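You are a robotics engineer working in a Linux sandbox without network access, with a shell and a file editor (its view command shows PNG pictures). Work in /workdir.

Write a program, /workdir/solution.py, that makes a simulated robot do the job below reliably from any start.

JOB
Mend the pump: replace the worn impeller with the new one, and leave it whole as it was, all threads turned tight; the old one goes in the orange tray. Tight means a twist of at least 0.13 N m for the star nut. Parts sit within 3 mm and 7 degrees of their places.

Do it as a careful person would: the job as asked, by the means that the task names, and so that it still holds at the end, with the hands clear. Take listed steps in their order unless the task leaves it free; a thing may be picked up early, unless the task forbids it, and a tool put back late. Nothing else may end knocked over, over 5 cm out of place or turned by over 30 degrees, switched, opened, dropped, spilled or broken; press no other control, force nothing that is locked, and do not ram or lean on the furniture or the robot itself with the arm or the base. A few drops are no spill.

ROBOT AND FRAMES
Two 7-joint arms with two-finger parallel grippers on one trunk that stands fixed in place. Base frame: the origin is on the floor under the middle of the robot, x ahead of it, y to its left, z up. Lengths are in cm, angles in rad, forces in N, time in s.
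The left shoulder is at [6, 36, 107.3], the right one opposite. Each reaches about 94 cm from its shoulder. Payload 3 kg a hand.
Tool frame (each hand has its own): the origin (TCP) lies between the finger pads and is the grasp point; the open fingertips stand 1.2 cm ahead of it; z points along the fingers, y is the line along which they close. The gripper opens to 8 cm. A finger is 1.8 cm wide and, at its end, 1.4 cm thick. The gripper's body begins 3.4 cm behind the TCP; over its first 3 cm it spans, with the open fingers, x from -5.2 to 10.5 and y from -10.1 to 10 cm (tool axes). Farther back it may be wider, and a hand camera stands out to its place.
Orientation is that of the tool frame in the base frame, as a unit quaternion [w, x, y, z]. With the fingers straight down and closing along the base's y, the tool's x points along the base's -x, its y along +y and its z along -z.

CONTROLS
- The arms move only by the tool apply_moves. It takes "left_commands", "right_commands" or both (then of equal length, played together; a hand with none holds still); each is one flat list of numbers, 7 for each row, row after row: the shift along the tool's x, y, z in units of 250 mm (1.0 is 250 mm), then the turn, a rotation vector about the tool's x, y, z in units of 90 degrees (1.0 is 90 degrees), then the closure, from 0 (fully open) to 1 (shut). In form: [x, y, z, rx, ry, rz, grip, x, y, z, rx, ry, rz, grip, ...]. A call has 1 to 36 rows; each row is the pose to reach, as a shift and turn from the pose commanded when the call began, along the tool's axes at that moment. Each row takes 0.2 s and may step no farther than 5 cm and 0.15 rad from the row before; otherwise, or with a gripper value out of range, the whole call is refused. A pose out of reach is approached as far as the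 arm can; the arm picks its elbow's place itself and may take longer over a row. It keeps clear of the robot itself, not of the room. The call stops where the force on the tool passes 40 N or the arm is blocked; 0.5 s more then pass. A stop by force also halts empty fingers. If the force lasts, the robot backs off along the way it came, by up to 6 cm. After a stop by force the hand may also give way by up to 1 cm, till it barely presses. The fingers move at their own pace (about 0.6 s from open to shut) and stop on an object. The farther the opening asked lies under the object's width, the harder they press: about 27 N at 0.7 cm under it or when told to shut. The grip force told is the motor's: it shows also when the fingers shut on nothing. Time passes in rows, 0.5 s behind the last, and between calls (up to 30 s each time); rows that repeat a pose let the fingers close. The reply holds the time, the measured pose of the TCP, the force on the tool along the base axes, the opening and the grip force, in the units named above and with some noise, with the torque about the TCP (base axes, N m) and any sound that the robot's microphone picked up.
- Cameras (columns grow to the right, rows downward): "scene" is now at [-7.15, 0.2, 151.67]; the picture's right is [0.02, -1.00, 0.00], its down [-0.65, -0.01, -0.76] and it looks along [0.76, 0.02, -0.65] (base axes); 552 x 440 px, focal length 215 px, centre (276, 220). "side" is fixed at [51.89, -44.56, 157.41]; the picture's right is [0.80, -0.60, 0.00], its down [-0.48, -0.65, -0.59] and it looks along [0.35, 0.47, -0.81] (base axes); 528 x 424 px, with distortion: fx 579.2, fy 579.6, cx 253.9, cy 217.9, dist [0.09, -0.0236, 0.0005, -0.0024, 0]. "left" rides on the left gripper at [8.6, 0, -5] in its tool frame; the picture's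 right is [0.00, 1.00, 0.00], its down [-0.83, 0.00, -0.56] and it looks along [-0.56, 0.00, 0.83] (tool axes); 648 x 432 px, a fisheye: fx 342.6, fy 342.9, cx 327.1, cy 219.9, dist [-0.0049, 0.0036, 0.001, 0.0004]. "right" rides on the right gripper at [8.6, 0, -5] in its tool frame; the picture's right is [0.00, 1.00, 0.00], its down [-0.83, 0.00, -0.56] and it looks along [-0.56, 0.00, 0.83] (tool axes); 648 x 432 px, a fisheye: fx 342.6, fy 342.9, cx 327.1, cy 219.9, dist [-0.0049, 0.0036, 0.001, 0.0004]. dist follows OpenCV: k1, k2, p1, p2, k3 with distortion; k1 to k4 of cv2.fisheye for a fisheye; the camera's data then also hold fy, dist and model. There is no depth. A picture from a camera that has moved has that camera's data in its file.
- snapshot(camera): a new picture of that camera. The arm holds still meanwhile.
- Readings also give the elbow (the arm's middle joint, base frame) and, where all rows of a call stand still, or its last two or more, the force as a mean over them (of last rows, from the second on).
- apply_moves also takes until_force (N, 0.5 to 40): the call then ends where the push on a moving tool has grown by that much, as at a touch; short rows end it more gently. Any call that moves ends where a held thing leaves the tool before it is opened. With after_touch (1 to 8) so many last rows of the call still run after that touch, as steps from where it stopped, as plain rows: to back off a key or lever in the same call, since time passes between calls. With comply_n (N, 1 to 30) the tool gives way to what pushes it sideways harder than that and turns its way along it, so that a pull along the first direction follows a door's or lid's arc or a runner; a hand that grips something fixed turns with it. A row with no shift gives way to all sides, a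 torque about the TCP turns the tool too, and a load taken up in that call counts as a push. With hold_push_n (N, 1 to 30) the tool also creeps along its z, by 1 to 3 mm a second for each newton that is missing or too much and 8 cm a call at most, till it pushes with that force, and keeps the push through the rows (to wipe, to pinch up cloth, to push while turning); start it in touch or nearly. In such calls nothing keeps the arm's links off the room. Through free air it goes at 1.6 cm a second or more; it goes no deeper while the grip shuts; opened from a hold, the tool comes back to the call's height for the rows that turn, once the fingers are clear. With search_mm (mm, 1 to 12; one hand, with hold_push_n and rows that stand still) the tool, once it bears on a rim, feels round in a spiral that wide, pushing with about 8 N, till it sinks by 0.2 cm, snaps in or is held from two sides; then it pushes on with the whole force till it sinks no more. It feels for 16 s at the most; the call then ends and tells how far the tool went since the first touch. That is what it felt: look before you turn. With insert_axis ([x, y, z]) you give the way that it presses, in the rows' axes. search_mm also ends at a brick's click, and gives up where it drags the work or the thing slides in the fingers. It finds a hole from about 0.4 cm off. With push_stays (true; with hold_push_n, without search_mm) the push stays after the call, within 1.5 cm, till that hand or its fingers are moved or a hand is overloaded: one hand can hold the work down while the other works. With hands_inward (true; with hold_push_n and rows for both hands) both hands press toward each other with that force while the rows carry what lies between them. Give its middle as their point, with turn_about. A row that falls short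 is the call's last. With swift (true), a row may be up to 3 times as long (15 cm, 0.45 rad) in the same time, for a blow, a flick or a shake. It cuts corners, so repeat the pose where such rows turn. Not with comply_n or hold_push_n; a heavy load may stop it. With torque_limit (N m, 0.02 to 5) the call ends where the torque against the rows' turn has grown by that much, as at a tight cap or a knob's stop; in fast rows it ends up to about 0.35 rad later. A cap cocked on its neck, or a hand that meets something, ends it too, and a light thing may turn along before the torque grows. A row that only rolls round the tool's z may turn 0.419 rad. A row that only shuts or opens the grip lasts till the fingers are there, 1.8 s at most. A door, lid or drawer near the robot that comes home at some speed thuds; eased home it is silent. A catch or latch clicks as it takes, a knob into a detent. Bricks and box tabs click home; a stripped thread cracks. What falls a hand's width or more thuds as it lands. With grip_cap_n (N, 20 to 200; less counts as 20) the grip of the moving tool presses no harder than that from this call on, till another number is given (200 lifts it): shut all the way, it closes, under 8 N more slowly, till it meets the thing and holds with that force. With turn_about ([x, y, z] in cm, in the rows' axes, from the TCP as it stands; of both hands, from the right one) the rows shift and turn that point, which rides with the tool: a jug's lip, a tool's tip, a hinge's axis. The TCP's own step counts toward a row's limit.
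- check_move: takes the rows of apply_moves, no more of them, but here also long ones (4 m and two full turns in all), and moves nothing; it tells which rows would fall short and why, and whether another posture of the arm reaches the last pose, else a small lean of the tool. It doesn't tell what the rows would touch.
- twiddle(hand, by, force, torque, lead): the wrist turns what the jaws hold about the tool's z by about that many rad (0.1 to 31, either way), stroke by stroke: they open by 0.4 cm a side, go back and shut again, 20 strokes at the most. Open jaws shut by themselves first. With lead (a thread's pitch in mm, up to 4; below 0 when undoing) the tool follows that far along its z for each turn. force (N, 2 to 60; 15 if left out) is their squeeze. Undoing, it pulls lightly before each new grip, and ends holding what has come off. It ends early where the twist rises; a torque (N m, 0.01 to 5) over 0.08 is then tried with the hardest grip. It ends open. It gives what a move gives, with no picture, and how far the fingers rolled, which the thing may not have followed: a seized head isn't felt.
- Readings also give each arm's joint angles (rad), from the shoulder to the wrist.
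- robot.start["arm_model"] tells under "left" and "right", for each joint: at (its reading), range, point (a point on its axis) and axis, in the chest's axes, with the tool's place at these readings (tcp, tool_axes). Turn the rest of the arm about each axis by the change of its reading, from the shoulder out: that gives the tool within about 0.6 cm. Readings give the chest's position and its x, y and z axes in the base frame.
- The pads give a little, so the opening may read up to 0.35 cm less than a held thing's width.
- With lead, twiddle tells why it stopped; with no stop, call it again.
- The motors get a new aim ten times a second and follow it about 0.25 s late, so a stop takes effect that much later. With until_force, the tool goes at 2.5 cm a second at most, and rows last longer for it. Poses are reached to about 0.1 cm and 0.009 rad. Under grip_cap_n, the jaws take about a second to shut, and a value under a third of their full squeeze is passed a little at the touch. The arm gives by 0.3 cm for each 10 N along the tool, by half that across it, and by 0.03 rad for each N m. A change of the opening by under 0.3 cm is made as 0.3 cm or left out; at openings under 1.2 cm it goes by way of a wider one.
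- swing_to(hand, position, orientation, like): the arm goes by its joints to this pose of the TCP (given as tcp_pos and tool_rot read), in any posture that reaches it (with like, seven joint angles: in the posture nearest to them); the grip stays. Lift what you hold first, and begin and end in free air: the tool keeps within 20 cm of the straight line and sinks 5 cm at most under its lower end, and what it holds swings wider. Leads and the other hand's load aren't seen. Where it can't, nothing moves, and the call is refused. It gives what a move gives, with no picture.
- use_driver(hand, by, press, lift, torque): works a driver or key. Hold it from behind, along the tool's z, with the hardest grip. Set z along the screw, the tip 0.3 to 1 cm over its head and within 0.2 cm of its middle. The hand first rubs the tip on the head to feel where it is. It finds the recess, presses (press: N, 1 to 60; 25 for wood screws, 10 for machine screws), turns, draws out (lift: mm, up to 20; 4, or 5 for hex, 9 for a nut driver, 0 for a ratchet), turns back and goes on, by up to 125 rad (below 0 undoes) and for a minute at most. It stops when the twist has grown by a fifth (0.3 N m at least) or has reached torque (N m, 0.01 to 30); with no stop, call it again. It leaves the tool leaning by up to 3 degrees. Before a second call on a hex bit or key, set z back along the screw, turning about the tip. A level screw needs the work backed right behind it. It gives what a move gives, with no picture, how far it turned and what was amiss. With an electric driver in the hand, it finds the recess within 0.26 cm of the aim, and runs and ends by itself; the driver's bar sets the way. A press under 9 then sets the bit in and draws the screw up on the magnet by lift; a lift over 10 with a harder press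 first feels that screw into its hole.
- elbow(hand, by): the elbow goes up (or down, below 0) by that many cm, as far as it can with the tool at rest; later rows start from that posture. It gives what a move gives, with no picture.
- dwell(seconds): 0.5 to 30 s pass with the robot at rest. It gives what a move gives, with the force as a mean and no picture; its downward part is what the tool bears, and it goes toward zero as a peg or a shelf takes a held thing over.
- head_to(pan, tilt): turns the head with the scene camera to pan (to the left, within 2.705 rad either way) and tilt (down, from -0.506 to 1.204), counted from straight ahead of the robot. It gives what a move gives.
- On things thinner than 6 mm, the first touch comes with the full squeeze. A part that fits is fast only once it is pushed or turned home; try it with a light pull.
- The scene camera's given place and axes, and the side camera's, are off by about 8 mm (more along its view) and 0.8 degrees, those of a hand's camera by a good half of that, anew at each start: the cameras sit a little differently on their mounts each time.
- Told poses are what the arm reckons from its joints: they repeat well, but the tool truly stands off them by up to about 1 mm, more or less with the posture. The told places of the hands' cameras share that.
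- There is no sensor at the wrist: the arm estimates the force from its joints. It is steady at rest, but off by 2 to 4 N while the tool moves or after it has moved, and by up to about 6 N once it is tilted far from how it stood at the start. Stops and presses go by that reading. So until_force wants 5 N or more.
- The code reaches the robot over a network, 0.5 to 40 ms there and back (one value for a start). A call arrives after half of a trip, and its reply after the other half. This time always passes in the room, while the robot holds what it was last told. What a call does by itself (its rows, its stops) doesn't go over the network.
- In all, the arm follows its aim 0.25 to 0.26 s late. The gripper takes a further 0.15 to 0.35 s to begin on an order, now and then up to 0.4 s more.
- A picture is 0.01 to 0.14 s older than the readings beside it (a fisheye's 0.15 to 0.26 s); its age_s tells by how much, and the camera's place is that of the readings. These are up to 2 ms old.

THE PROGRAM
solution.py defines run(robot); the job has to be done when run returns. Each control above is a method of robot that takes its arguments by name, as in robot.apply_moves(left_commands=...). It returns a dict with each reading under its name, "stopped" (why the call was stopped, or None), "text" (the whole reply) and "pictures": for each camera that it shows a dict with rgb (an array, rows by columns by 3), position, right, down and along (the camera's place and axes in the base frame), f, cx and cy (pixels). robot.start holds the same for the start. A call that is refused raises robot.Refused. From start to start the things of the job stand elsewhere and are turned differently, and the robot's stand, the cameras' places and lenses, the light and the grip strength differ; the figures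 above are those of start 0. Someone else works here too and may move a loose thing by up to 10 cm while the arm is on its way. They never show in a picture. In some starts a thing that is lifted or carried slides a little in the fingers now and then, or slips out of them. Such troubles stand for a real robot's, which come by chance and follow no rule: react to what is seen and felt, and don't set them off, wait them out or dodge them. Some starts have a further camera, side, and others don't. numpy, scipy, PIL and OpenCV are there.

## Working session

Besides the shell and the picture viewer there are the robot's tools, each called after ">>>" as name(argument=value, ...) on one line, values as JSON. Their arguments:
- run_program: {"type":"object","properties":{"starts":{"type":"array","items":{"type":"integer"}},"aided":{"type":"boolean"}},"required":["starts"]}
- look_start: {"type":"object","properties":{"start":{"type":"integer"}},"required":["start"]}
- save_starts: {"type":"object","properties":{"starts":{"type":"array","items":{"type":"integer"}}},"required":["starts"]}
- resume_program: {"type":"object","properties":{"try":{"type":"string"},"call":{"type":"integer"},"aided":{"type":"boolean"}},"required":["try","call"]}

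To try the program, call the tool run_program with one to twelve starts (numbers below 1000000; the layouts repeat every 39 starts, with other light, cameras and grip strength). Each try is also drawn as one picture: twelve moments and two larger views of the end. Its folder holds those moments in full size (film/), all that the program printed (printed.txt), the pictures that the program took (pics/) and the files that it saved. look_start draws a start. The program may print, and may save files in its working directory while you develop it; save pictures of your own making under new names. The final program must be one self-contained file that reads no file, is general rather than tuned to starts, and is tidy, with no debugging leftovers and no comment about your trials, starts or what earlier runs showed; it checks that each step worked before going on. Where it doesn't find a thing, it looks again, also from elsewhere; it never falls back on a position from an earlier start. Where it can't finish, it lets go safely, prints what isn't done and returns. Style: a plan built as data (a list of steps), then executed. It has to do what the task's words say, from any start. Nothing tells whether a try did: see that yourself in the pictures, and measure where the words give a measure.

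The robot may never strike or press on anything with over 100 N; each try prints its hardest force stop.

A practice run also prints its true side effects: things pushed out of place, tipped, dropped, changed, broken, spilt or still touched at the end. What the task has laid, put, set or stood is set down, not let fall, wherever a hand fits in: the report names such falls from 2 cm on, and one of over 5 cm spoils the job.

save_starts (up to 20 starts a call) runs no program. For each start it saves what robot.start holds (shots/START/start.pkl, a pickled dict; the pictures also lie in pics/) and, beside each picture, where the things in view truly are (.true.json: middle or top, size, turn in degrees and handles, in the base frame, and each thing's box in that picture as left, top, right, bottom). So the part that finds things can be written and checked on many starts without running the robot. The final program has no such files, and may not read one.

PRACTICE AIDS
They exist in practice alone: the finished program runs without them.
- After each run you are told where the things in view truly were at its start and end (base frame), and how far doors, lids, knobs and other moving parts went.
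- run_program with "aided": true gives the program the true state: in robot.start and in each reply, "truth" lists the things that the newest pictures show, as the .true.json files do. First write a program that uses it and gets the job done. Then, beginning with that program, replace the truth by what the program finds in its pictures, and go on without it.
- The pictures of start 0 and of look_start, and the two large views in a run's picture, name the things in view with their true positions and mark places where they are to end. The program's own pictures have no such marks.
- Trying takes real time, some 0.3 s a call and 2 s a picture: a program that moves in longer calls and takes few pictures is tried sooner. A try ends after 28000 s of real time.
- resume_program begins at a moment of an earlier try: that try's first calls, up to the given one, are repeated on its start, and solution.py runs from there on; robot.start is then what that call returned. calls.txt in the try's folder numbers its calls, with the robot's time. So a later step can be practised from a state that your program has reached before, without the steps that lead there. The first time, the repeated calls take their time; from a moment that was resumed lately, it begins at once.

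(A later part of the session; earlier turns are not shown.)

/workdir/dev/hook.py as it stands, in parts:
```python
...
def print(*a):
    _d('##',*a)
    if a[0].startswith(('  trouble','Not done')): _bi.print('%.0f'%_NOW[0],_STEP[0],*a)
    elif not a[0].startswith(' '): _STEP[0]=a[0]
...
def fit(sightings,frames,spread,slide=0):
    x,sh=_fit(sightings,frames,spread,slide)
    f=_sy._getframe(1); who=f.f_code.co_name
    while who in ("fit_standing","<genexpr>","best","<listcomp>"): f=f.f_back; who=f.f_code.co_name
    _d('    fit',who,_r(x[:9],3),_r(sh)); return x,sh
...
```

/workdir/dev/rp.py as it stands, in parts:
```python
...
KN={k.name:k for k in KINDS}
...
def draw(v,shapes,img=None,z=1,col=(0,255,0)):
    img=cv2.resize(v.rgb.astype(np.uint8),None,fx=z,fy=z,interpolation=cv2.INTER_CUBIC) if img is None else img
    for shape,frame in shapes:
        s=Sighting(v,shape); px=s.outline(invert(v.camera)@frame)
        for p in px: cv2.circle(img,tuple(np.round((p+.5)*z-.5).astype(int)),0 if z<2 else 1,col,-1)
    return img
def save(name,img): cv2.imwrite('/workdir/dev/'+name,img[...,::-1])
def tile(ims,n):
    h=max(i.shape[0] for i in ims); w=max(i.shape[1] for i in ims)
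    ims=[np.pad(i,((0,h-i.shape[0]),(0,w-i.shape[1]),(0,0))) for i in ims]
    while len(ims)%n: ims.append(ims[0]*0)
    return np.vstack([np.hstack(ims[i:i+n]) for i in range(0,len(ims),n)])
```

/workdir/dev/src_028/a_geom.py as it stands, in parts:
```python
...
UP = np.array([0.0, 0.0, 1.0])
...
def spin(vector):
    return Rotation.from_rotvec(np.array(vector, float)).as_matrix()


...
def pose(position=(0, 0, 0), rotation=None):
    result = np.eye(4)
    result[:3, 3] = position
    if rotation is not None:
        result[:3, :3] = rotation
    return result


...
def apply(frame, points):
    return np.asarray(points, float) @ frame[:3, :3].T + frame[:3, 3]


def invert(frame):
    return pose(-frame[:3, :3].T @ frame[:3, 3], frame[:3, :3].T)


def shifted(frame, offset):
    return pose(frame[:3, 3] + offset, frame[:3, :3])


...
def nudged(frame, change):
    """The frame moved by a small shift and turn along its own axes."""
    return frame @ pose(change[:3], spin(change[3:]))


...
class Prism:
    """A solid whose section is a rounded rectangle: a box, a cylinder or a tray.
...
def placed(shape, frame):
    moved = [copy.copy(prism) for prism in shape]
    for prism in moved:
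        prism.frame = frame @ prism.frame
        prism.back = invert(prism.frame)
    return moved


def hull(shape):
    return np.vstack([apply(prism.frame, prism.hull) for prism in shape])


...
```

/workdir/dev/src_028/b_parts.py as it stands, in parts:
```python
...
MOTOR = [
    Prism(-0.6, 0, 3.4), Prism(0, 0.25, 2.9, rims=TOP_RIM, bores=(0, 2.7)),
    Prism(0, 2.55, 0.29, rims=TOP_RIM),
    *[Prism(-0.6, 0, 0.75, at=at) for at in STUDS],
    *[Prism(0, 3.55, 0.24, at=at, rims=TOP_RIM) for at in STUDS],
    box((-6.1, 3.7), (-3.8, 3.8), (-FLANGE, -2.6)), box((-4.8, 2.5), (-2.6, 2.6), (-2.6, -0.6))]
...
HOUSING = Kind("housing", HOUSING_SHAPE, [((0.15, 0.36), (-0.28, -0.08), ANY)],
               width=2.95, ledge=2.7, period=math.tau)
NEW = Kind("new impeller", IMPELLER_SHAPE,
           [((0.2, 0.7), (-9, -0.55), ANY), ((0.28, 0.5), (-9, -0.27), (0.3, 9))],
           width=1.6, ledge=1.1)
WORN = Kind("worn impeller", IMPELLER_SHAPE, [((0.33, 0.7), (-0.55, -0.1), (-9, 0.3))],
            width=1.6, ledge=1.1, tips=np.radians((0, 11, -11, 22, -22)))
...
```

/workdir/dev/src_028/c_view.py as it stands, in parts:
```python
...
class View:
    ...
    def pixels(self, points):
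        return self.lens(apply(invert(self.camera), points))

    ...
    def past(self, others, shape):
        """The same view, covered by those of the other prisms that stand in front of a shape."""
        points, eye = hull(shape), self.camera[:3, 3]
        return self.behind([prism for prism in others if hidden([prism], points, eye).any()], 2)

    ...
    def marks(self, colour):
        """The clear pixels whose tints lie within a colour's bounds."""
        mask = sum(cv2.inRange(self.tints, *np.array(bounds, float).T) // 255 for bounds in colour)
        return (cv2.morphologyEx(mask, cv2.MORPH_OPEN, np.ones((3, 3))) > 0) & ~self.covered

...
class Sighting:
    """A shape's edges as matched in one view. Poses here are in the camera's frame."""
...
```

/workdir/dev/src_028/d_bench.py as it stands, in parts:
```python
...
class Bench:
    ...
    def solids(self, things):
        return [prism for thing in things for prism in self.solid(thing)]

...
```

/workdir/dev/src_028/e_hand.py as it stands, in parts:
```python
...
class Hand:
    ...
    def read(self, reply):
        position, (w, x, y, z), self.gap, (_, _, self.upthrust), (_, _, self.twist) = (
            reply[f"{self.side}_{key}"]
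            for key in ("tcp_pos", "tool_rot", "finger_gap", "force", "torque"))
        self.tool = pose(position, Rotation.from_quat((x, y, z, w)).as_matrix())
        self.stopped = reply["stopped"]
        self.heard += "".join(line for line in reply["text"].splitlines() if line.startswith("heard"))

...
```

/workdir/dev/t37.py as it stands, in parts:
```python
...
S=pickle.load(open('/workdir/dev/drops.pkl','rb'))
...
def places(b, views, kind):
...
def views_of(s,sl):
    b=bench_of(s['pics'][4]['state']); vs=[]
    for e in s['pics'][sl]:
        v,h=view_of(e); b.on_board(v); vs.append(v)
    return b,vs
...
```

```bash
cd /workdir; cat > dev/t38.py <<'E'
__name__='x'
exec(open('/workdir/dev/t37.py').read())
ORI=Rotation.create_group("I").as_rotvec()
def rough(views, kind, middle):
    points = hull(kind.shape); centre = (points.min(axis=0)+points.max(axis=0))/2*UP
    points = points[::len(points) // 60 + 1] - centre
    gaps = [cv2.distanceTransform(np.uint8(~(view.marks(kind.colour) | view.covered)), cv2.DIST_L2, 3) for view in views]
    def strays(x):
        moved = apply(pose(x[:3], spin(x[3:])), points)
        return np.concatenate([map_coordinates(gap, view.pixels(moved).T[::-1], order=1, mode="nearest") for view, gap in zip(views, gaps)]+[x[:3]-middle])
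    fits = [least_squares(strays, [*middle, *turn], loss="soft_l1", diff_step=None, max_nfev=12) for turn in ORI]
    fits.sort(key=lambda f:f.cost)
    return [(f.cost,pose(f.x[:3], spin(f.x[3:])) @ pose(-centre)) for f in fits]
def fine(sightings, guess):
    x,sh=fit(sightings,lambda x:[invert(s.view.camera)@shifted(nudged(guess,x[:6]),d) for s,d in zip(sightings,x[6:].reshape(-1,3))],[0.5]*3+[0.25]*3+[0.03]*3*len(sightings))
    n=np.array([len(s.points) for s in sightings])
    return float(((np.array(sh)-0.5)*n).sum()), float((np.array(sh)*n).sum()/max(n.sum(),1)), nudged(guess,x[:6])
def tilt(f): return math.degrees(math.acos(np.clip(f[2,2],-1,1)))
ims=[]
for k in map(int,sys.argv[1:]):
    s=S[k]; b,vs=views_of(s,slice(0,5)); kind=KN[s['name']]; c=np.array(s['seen']['centre'])
    P=places(b,vs,kind); p=min(P,key=lambda q:np.linalg.norm(q[1]-c))[1]
    _,cv=views_of(s,slice(5,9)); t=time.time()
    others=placed(MOTOR,b.pump)+b.solids(b.things)
    ball=[Prism(-0.3,0.3,0.5,frame=pose(p))]
    cv=[v.past(others,ball) for v in cv]
    R=rough(cv,kind,p); t1=time.time()-t
    sg=[Sighting(v,kind.shape) for v in cv]
    F=[fine(sg,f) for _,f in R[:24]]; order=sorted(range(len(F)),key=lambda i:-F[i][0])
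    mid=hull(kind.shape)[:,2].max()/2
    print(k,s['name'][:4],s['seen']['tilt'],'|',' '.join('#%d c%.0f sc%.0f sh%.2f t%.0f d%.2f;'%(i,R[i][0],F[i][0],F[i][1],tilt(F[i][2]),np.linalg.norm(apply(F[i][2],(0,0,mid))-c)) for i in order[:2]+order[8:9]),'%.1f %.1fs'%(t1,time.time()-t))
    f=F[order[0]][2]; Rr=80 if kind is HOUSING else 45 if kind in (NEW,WORN) else 30
    for v in cv:
        img=draw(v,[(kind.shape,f)],z=3); cc=np.round(v.pixels(c)*3).astype(int); img=np.pad(img,((300,300),(300,300),(0,0)))[cc[1]+300-3*Rr:cc[1]+300+3*Rr,cc[0]+300-3*Rr:cc[0]+300+3*Rr]
        ims.append(cv2.resize(np.clip(255*(img/200)**0.6,0,255).astype(np.uint8),(160,160),interpolation=cv2.INTER_AREA))
save('v.png',tile(ims,8))
E
python3 dev/t38.py 3 5 6 9 12 15 17 18 19 21 25 30 33 35
```

```text
3 star 90 | #16 c39 sc93 sh0.76 t92 d0.14; #3 c37 sc92 sh0.76 t92 d0.14; #9 c37 sc90 sh0.75 t88 d0.17; 3.2 9.1s
5 star 180 | #23 c214 sc7 sh0.51 t8 d0.08; #14 c210 sc6 sh0.51 t10 d0.09; #9 c207 sc-36 sh0.43 t97 d0.12; 2.4 7.3s
6 star 90 | #4 c45 sc115 sh0.85 t91 d0.12; #0 c45 sc114 sh0.84 t91 d0.11; #15 c46 sc110 sh0.83 t89 d0.12; 2.4 7.7s
9 star 180 | #5 c20 sc123 sh0.88 t177 d0.07; #12 c22 sc121 sh0.87 t177 d0.07; #1 c19 sc110 sh0.83 t177 d0.07; 3.3 9.2s
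12 star 0 | #3 c39 sc23 sh0.56 t95 d0.05; #19 c42 sc20 sh0.55 t85 d0.05; #16 c42 sc16 sh0.54 t92 d0.06; 2.5 6.6s
15 keep 180 | #10 c13 sc129 sh0.96 t180 d0.09; #1 c12 sc128 sh0.96 t180 d0.09; #18 c13 sc126 sh0.96 t180 d0.09; 3.6 8.4s
17 new  0 | #20 c48 sc-25 sh0.46 t116 d1.00; #22 c49 sc-36 sh0.45 t116 d0.99; #1 c31 sc-68 sh0.40 t64 d1.15; 3.7 11.3s
18 hous 24 | #5 c147 sc-388 sh0.34 t35 d1.37; #7 c152 sc-410 sh0.33 t53 d0.69; #23 c189 sc-462 sh0.28 t74 d0.79; 3.7 18.9s
19 star 90 | #20 c27 sc14 sh0.56 t110 d0.21; #16 c27 sc14 sh0.55 t109 d0.23; #9 c25 sc-2 sh0.49 t88 d0.20; 2.7 6.5s
21 star 0 | #13 c194 sc55 sh0.62 t173 d0.10; #17 c196 sc52 sh0.62 t6 d0.11; #2 c185 sc-21 sh0.45 t85 d0.10; 2.2 6.2s
25 star 90 | #17 c156 sc96 sh0.71 t89 d0.19; #9 c152 sc95 sh0.71 t89 d0.19; #12 c155 sc90 sh0.70 t89 d0.19; 2.1 6.0s
30 star 0 | #8 c44 sc43 sh0.60 t93 d0.03; #12 c48 sc41 sh0.60 t93 d0.03; #7 c44 sc16 sh0.54 t77 d0.06; 2.4 7.5s
33 keep 0 | #11 c9 sc72 sh0.83 t4 d0.10; #8 c9 sc71 sh0.84 t1 d0.10; #13 c11 sc54 sh0.71 t92 d0.13; 3.0 6.1s
35 hous 65 | #0 c20 sc910 sh0.88 t65 d0.46; #4 c148 sc485 sh0.71 t65 d0.44; #13 c254 sc-246 sh0.39 t108 d2.47; 2.8 24.4s
```

View /workdir/dev/v.png

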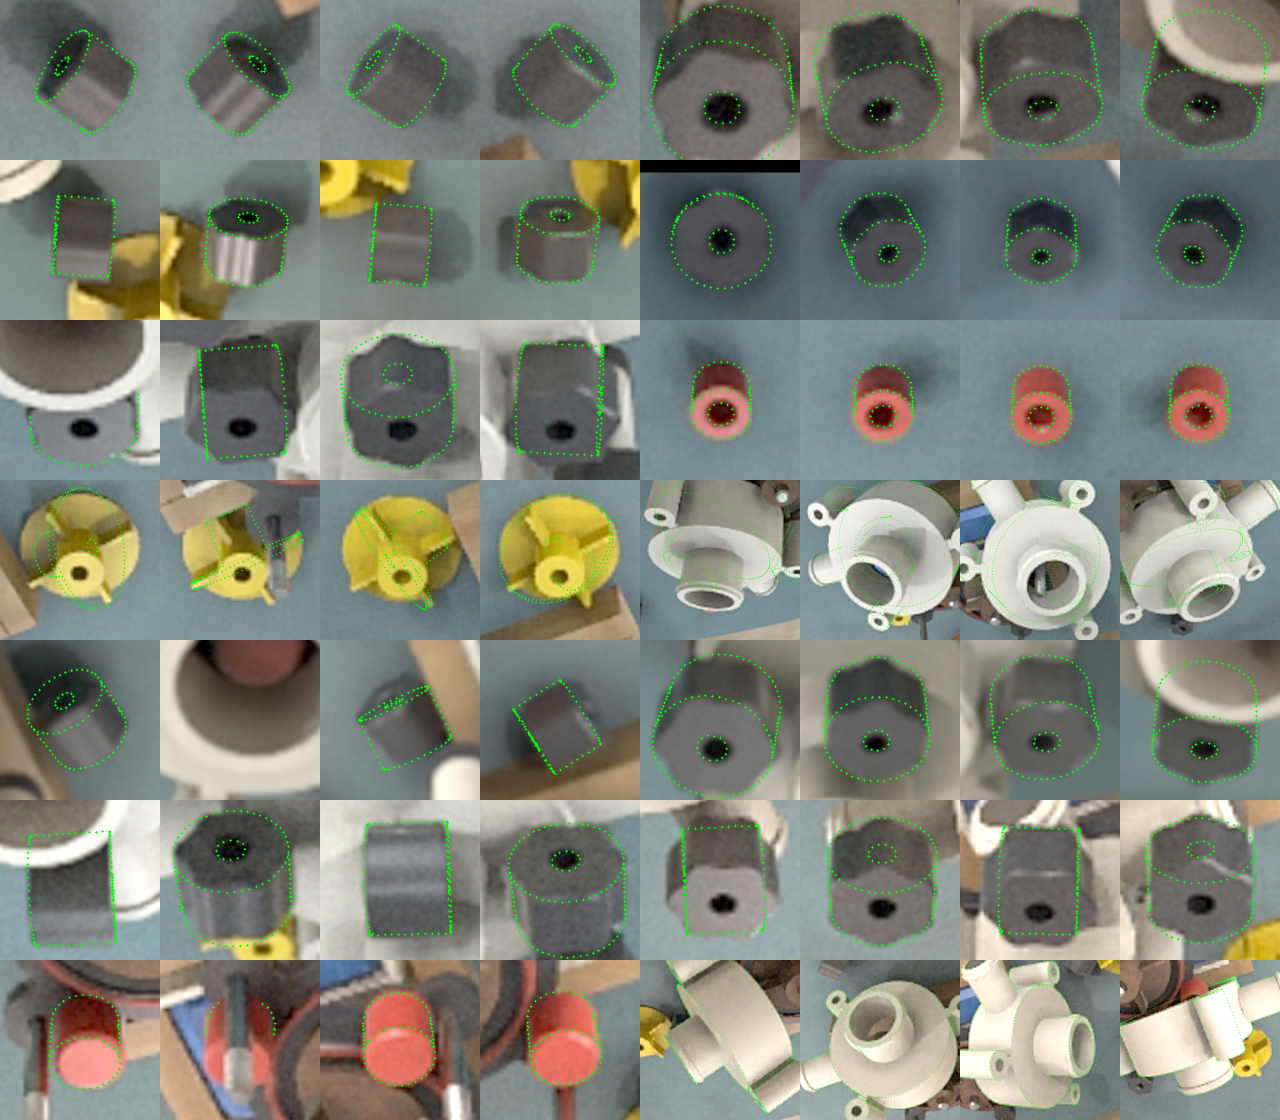

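```bash
cd /workdir; ls; ls dev dev/src; diff -r dev/src dev/src_028 && echo same; wc -l dev/src/*.py; cat dev/build.sh
```

```text
__pycache__
dev
pics
runs
shots
solution.py
start0
dev:
build.sh
cal.pkl
dims.py
drops.pkl
e1.py
e10.py
e11.py
e2.py
e3.py
e4.py
e4b.py
e5.py
e6.py
e7.py
e9.py
ed.py
f.sh
handview.py
hook.py
layouts.pkl
lib.py
mont.py
o.png
recs.py
rp.py
src
src_017
src_018
src_020
src_027
src_028
src_old
summ.py
t1.py
t10.py
t11.py
t12.py
t13.py
t14.py
t15.py
t16.py
t17.py
t18.py
t19.py
t2.py
t20.py
t21.py
t22.py
t23.py
t24.py
t25.py
t26.py
t27.py
t28.py
t29.py
t3.py
t30.py
t31.py
t31b.py
t32.py
t33.py
t34.py
t35.py
t36.py
t37.py
t38.py
t4.py
t5.py
t6.py
t7.py
t8.py
t9.py
tints.pkl
tq.py
tq2.py
tr.py
v.png
v2.png
vt.py
x1.py
x2.py
x3.py

dev/src:
a_geom.py
b_parts.py
c_view.py
d_bench.py
e_hand.py
f_plan.py
g_job.py
same
  199 dev/src/a_geom.py
  126 dev/src/b_parts.py
  305 dev/src/c_view.py
  205 dev/src/d_bench.py
  127 dev/src/e_hand.py
  102 dev/src/f_plan.py
  485 dev/src/g_job.py
 1549 total
#!/bin/bash
cd /workdir; cat dev/src/*.py > solution.py; [ "$1" = clean ] || cat dev/hook.py >> solution.py; [ -n "$2" ] && cat $2 >> solution.py; python3 -m py_compile solution.py && wc -l solution.py
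```

```bash
cd /workdir; cat dev/src/a_geom.py dev/src/b_parts.py
```

```text
"""Mend the drain pump: swap the worn impeller for the new one.

The hand cameras find the parts by colour and then by fitting their known shapes
to the edges in the picture. PLAN, at the end, lists the steps of the job.

Lengths are in cm, angles in rad, forces in N. A pose is a 4 x 4 matrix. A part's
own frame has its origin in the middle of its foot and z up along its axis; the
pump's frame lies on the flange, with x toward the stud opposite the outlet.
"""
import copy
import itertools
import math
from contextlib import suppress
from dataclasses import dataclass, replace
from functools import lru_cache
from math import radians

import cv2
import numpy as np
from scipy.ndimage import map_coordinates
from scipy.spatial import KDTree
from scipy.spatial.transform import Rotation

UP = np.array([0.0, 0.0, 1.0])


class Trouble(Exception):
    """Something did not go as the step expected."""


# ---------------------------------------------------------------- geometry

def spin(vector):
    return Rotation.from_rotvec(np.array(vector, float)).as_matrix()


def rotvec(matrix):
    return Rotation.from_matrix(matrix).as_rotvec()


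def pose(position=(0, 0, 0), rotation=None):
    result = np.eye(4)
    result[:3, 3] = position
    if rotation is not None:
        result[:3, :3] = rotation
    return result


def upright(position, yaw=0.0):
    return pose(position, spin(yaw * UP))


def downward(position, yaw=0.0, pitch=0.0):
    """A tool pose with the fingers down; pitch leans them away from the camera."""
    return pose(position, spin(yaw * UP) @ spin((0, math.pi - pitch, 0)))


def apply(frame, points):
    return np.asarray(points, float) @ frame[:3, :3].T + frame[:3, 3]


def invert(frame):
    return pose(-frame[:3, :3].T @ frame[:3, 3], frame[:3, :3].T)


def shifted(frame, offset):
    return pose(frame[:3, 3] + offset, frame[:3, :3])


def raised(frame, height):
    return shifted(frame, height * UP)


def turned(frame, yaw):
    """The frame turned about the upright line through its origin."""
    return pose(frame[:3, 3], spin(yaw * UP) @ frame[:3, :3])


def nudged(frame, change):
    """The frame moved by a small shift and turn along its own axes."""
    return frame @ pose(change[:3], spin(change[3:]))


def heading(frame):
    return math.atan2(-frame[0, 1], frame[1, 1])


def wrap(angle):
    return (angle + math.pi) % math.tau - math.pi


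def apart(first, second):
    """Level distance between two poses."""
    return float(np.linalg.norm(first[:2, 3] - second[:2, 3]))


class Prism:
    """A solid whose section is a rounded rectangle: a box, a cylinder or a tray.

    rims says which ends show their outer edge, bores gives the radius of a hole in
    each end, and one that is not drawn has no edges to look for. A shape is a list
    of prisms.
    """

    def __init__(self, z0, z1, radius=0.0, half=(0.0, 0.0), at=(0.0, 0.0), frame=np.eye(4),
                 rims=(True, True), bores=(0.0, 0.0), drawn=True):
        self.frame = frame @ pose((*at, 0))
        self.back = invert(self.frame)
        self.ends, self.radius, self.half = (z0, z1), radius, np.array(half, float)
        self.rims, self.bores, self.drawn = rims, bores, drawn
        count = max(int(16 * self.half.max() + 13 * radius), 16)
        rings = [self.ring(z, count)[0] for z in np.linspace(z0, z1, int(2 * (z1 - z0)) + 2)]
        self.hull = np.vstack([rings[0], rings[-1]])
        shrink = [] if bores[1] else np.linspace(0, 1, count // 6, endpoint=False)
        self.skin = np.vstack(rings + [rings[-1] * (part, part, 1) for part in shrink])

    def ring(self, z, count, radius=None):
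        """Points round the section at height z and their tangents, in its own frame."""
        radius = self.radius if radius is None else radius
        if not self.half.any():
            angle = (np.arange(count) + 0.5) * math.tau / count
            out = np.column_stack([np.cos(angle), np.sin(angle)])
            flat = radius * out
        else:
            along = np.linspace(-1, 1, max(count // 4, 2))
            side = np.column_stack([np.ones_like(along), along])
            quarter = np.array([[0, 1], [-1, 0]])
            turns = [np.linalg.matrix_power(quarter, k) for k in range(4)]
            out = np.vstack([np.tile(turn[0], (len(along), 1)) for turn in turns])
            flat = np.vstack([side @ turn for turn in turns]) * self.half + radius * out
        level = np.zeros(len(flat))
        return (np.column_stack([flat, level + z]),
                np.column_stack([-out[:, 1], out[:, 0], level]))

    def outside(self, points):
        """Signed distances of points beyond its sides and beyond its ends."""
        x, y, z = np.moveaxis(apply(self.back, points), -1, 0)
        x, y = np.abs(x) - self.half[0], np.abs(y) - self.half[1]
        side = np.hypot(np.maximum(x, 0), np.maximum(y, 0)) + np.minimum(np.maximum(x, y), 0)
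        return side - self.radius, np.maximum(self.ends[0] - z, z - self.ends[1])

    def distance(self, points):
        """Signed distance of points from its surface."""
        side, end = self.outside(points)
        return (np.hypot(np.maximum(side, 0), np.maximum(end, 0))
                + np.minimum(np.maximum(side, end), 0))

    def edges(self, eye, spacing):
        """Points and tangents of the lines that it may show to an eye."""
        eye = apply(self.back, eye)
        lines = []
        for z, rim, bore in zip(self.ends, self.rims, self.bores):
            for radius in [self.radius] * rim + [bore] * bool(bore):
                girth = math.tau * radius + 4 * self.half.sum()
                lines.append(self.ring(z, max(int(girth / spacing), 12), radius))
        span = np.linalg.norm(eye[:2])
        if not self.half.any() and span > 1.2 * self.radius:
            heights = np.arange(self.ends[0] + spacing, self.ends[1] - spacing / 2, spacing)
            for side in (-1, 1):
                angle = math.atan2(eye[1], eye[0]) + side * math.acos(self.radius / span)
                foot = self.radius * np.array([math.cos(angle), math.sin(angle), 0])
                lines.append((foot + np.outer(heights, UP), np.tile(UP, (len(heights), 1))))
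        points, tangents = map(np.vstack, zip(*lines))
        return apply(self.frame, points), tangents @ self.frame[:3, :3].T


def box(x, y, z):
    return Prism(*z, half=((x[1] - x[0]) / 2, (y[1] - y[0]) / 2), at=(sum(x) / 2, sum(y) / 2),
                 drawn=False)


def placed(shape, frame):
    moved = [copy.copy(prism) for prism in shape]
    for prism in moved:
        prism.frame = frame @ prism.frame
        prism.back = invert(prism.frame)
    return moved


def hull(shape):
    return np.vstack([apply(prism.frame, prism.hull) for prism in shape])


def skin(shape):
    return np.vstack([apply(prism.frame, prism.skin) for prism in shape])


def distance(shape, points):
    return np.min([prism.distance(points) for prism in shape], axis=0)


def hidden(shape, points, eye):
    """Which of the points the shape hides from the eye."""
    toward = eye - points
    toward /= np.linalg.norm(toward, axis=1, keepdims=True)
    steps = np.geomspace(0.08, 14, 26)[:, None, None]
    return (distance(shape, points + steps * toward) < -0.025).any(axis=0)


# --------------------------------------------------- the things of the job

@dataclass(eq=False)
class Kind:
    """A kind of thing.

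    colour lists bounds of its tints (see View.balance), width is taken where the
    fingers hold it, ledge is the height that the fingertips must stay above, and
    period is the turn after which it looks the same again (0 for a round thing).
    tips are the angles at which it may be set down on its rim.
    """
    name: str
    shape: list
    colour: list
    width: float = 0.0
    ledge: float = 0.0
    period: float = 0.0
    count: int = 1
    tips: tuple = (0.0,)

    def yaws(self):
        return np.arange(0, self.period + 0.01, radians(12))


@dataclass(eq=False)
class Slot:
    """A part's place on the pump.

    pin is how far the shaft or studs stand above the seat. The last of the way may
    be a thread of some length, or a push that snaps the part home.
    """
    kinds: tuple
    seat: np.ndarray
    pin: float
    thread: float = 0.0
    snaps: bool = False


@dataclass(eq=False)
class Thing:
    """Its frame is in the pump's if it has a slot, and in the tool's while it is held."""
    kind: Kind
    frame: np.ndarray
    slot: Slot = None

    def lift(self):
        """How far it stands above the seat of its slot."""
        return self.frame[2, 3] - self.slot.seat[2, 3]

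    def is_on(self, lift=0.25):
        """Whether it sits in its slot within 3 mm and 7 degrees, and no higher than that."""
        seat = self.slot.seat
        return (self.lift() < lift and apart(self.frame, seat) < 0.3
                and abs(wrap(heading(self.frame) - heading(seat))) < radians(7))


FLANGE = 4.6
THREAD_PITCH = 0.08
STUDS = [(4.2 * math.cos(radians(a)), 4.2 * math.sin(radians(a))) for a in (-125, 125, 0)]
OUTLET = pose((0, 0, 1.4), spin((0, -math.pi / 2, 0)))
TOP_RIM, NO_RIMS = (False, True), (False, False)

MOTOR = [
    Prism(-0.6, 0, 3.4), Prism(0, 0.25, 2.9, rims=TOP_RIM, bores=(0, 2.7)),
    Prism(0, 2.55, 0.29, rims=TOP_RIM),
    *[Prism(-0.6, 0, 0.75, at=at) for at in STUDS],
    *[Prism(0, 3.55, 0.24, at=at, rims=TOP_RIM) for at in STUDS],
    box((-6.1, 3.7), (-3.8, 3.8), (-FLANGE, -2.6)), box((-4.8, 2.5), (-2.6, 2.6), (-2.6, -0.6))]
HOUSING_SHAPE = [
    Prism(0, 2.7, 3.3), Prism(2.7, 4.7, 1.48, rims=TOP_RIM, bores=(0, 1.17)),
    Prism(3.0, 5.8, 0.9, frame=OUTLET, rims=NO_RIMS, bores=(0, 0.7)),
    *[Prism(0, 2.7, 0.65, at=at, bores=(0.3, 0.3)) for at in STUDS]]
IMPELLER_SHAPE = [Prism(0, 0.25, 2.2, bores=(0.3, 0)),
                  Prism(0.25, 2.02, 0.85, rims=TOP_RIM, bores=(0, 0.3))]

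ANY = (-9, 9)
TRAY = Kind("orange tray", [Prism(0, 2.5, 0.8, half=(4.7, 3.7), bores=(0, 0.5))],
            [((0.68, 1.25), (-9, -0.3), ANY)], period=math.pi)
HOUSING = Kind("housing", HOUSING_SHAPE, [((0.15, 0.36), (-0.28, -0.08), ANY)],
               width=2.95, ledge=2.7, period=math.tau)
NEW = Kind("new impeller", IMPELLER_SHAPE,
           [((0.2, 0.7), (-9, -0.55), ANY), ((0.28, 0.5), (-9, -0.27), (0.3, 9))],
           width=1.6, ledge=1.1)
WORN = Kind("worn impeller", IMPELLER_SHAPE, [((0.33, 0.7), (-0.55, -0.1), (-9, 0.3))],
            width=1.6, ledge=1.1, tips=np.radians((0, 11, -11, 22, -22)))
KEEPER = Kind("keeper", [Prism(0.05, 1.35, 0.7, bores=(0.3, 0))],
              [((0.6, 9), (-0.22, 9), ANY), ((1.05, 9), (-0.45, 9), ANY)],
              width=1.3, ledge=0.1)
NUT = Kind("star nut", [Prism(0.03, 1.4, 0.97, bores=(0.24, 0.24))],
           [((0.09, 0.32), (-0.09, 0.2), (-9, 0.9)), ((0.09, 0.4), (-0.2, 0.2), (-9, -0.6)),
            ((-9, 0.4), (-0.2, 0.2), (-9, -0.95))], width=2.0, count=3)
KINDS = (TRAY, HOUSING, NEW, WORN, KEEPER, NUT)

IMPELLER_SLOT = Slot((NEW, WORN), pose(), pin=2.55)
KEEPER_SLOT = Slot((KEEPER,), pose((0, 0, 2.0)), pin=0.55, snaps=True)
HOUSING_SLOT = Slot((HOUSING,), pose(), pin=3.55)
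NUT_SLOTS = [Slot((NUT,), pose((*at, 2.7)), pin=0.85, thread=0.5) for at in STUDS]
SLOTS = [IMPELLER_SLOT, KEEPER_SLOT, HOUSING_SLOT, *NUT_SLOTS]


STEEP = radians(-45)


@lru_cache(maxsize=64)
def hand_shape(gap, tip=1.2):
    """The gripper in its tool frame: four finger boxes, the body, the camera, the wrist."""
    half = gap / 2
    spans = [((half, half + 1.4), 0.9, (-1.1, tip)), ((half + 0.5, half + 2.4), 1.1, (-3.4, -1.1))]
    fingers = [box((-x, x), sorted(side * v for v in y), z) for y, x, z in spans for side in (-1, 1)]
    return fingers + [box((-2.2, 2.2), (-10.2, 10.2), (-7, -3.4)),
                      box((-3.2, 3.2), (-10.4, 10.4), (-13, -7)),
                      box((-5.4, -2.2), (-1.8, 1.8), (-10, -3.9)),
                      box((7.2, 11.2), (-1.5, 1.5), (-10, -4.2)),
                      Prism(-28, -13, 6.0)]


def grasp(kind, frame, yaw, pitch):
    """The tool pose that holds a standing part with the fingertips just above its ledge.

    At the steep pitch the fingers stop short of its middle, so as not to stand out behind it.
    """
    fingertips = 1.2 * math.cos(pitch) + 0.9 * abs(math.sin(pitch))
    offset = (0.4 if pitch == STEEP else 0, 0, kind.ledge + 0.25 + fingertips)
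    return downward(frame[:3, 3] + spin(yaw * UP) @ offset, yaw, pitch)
```

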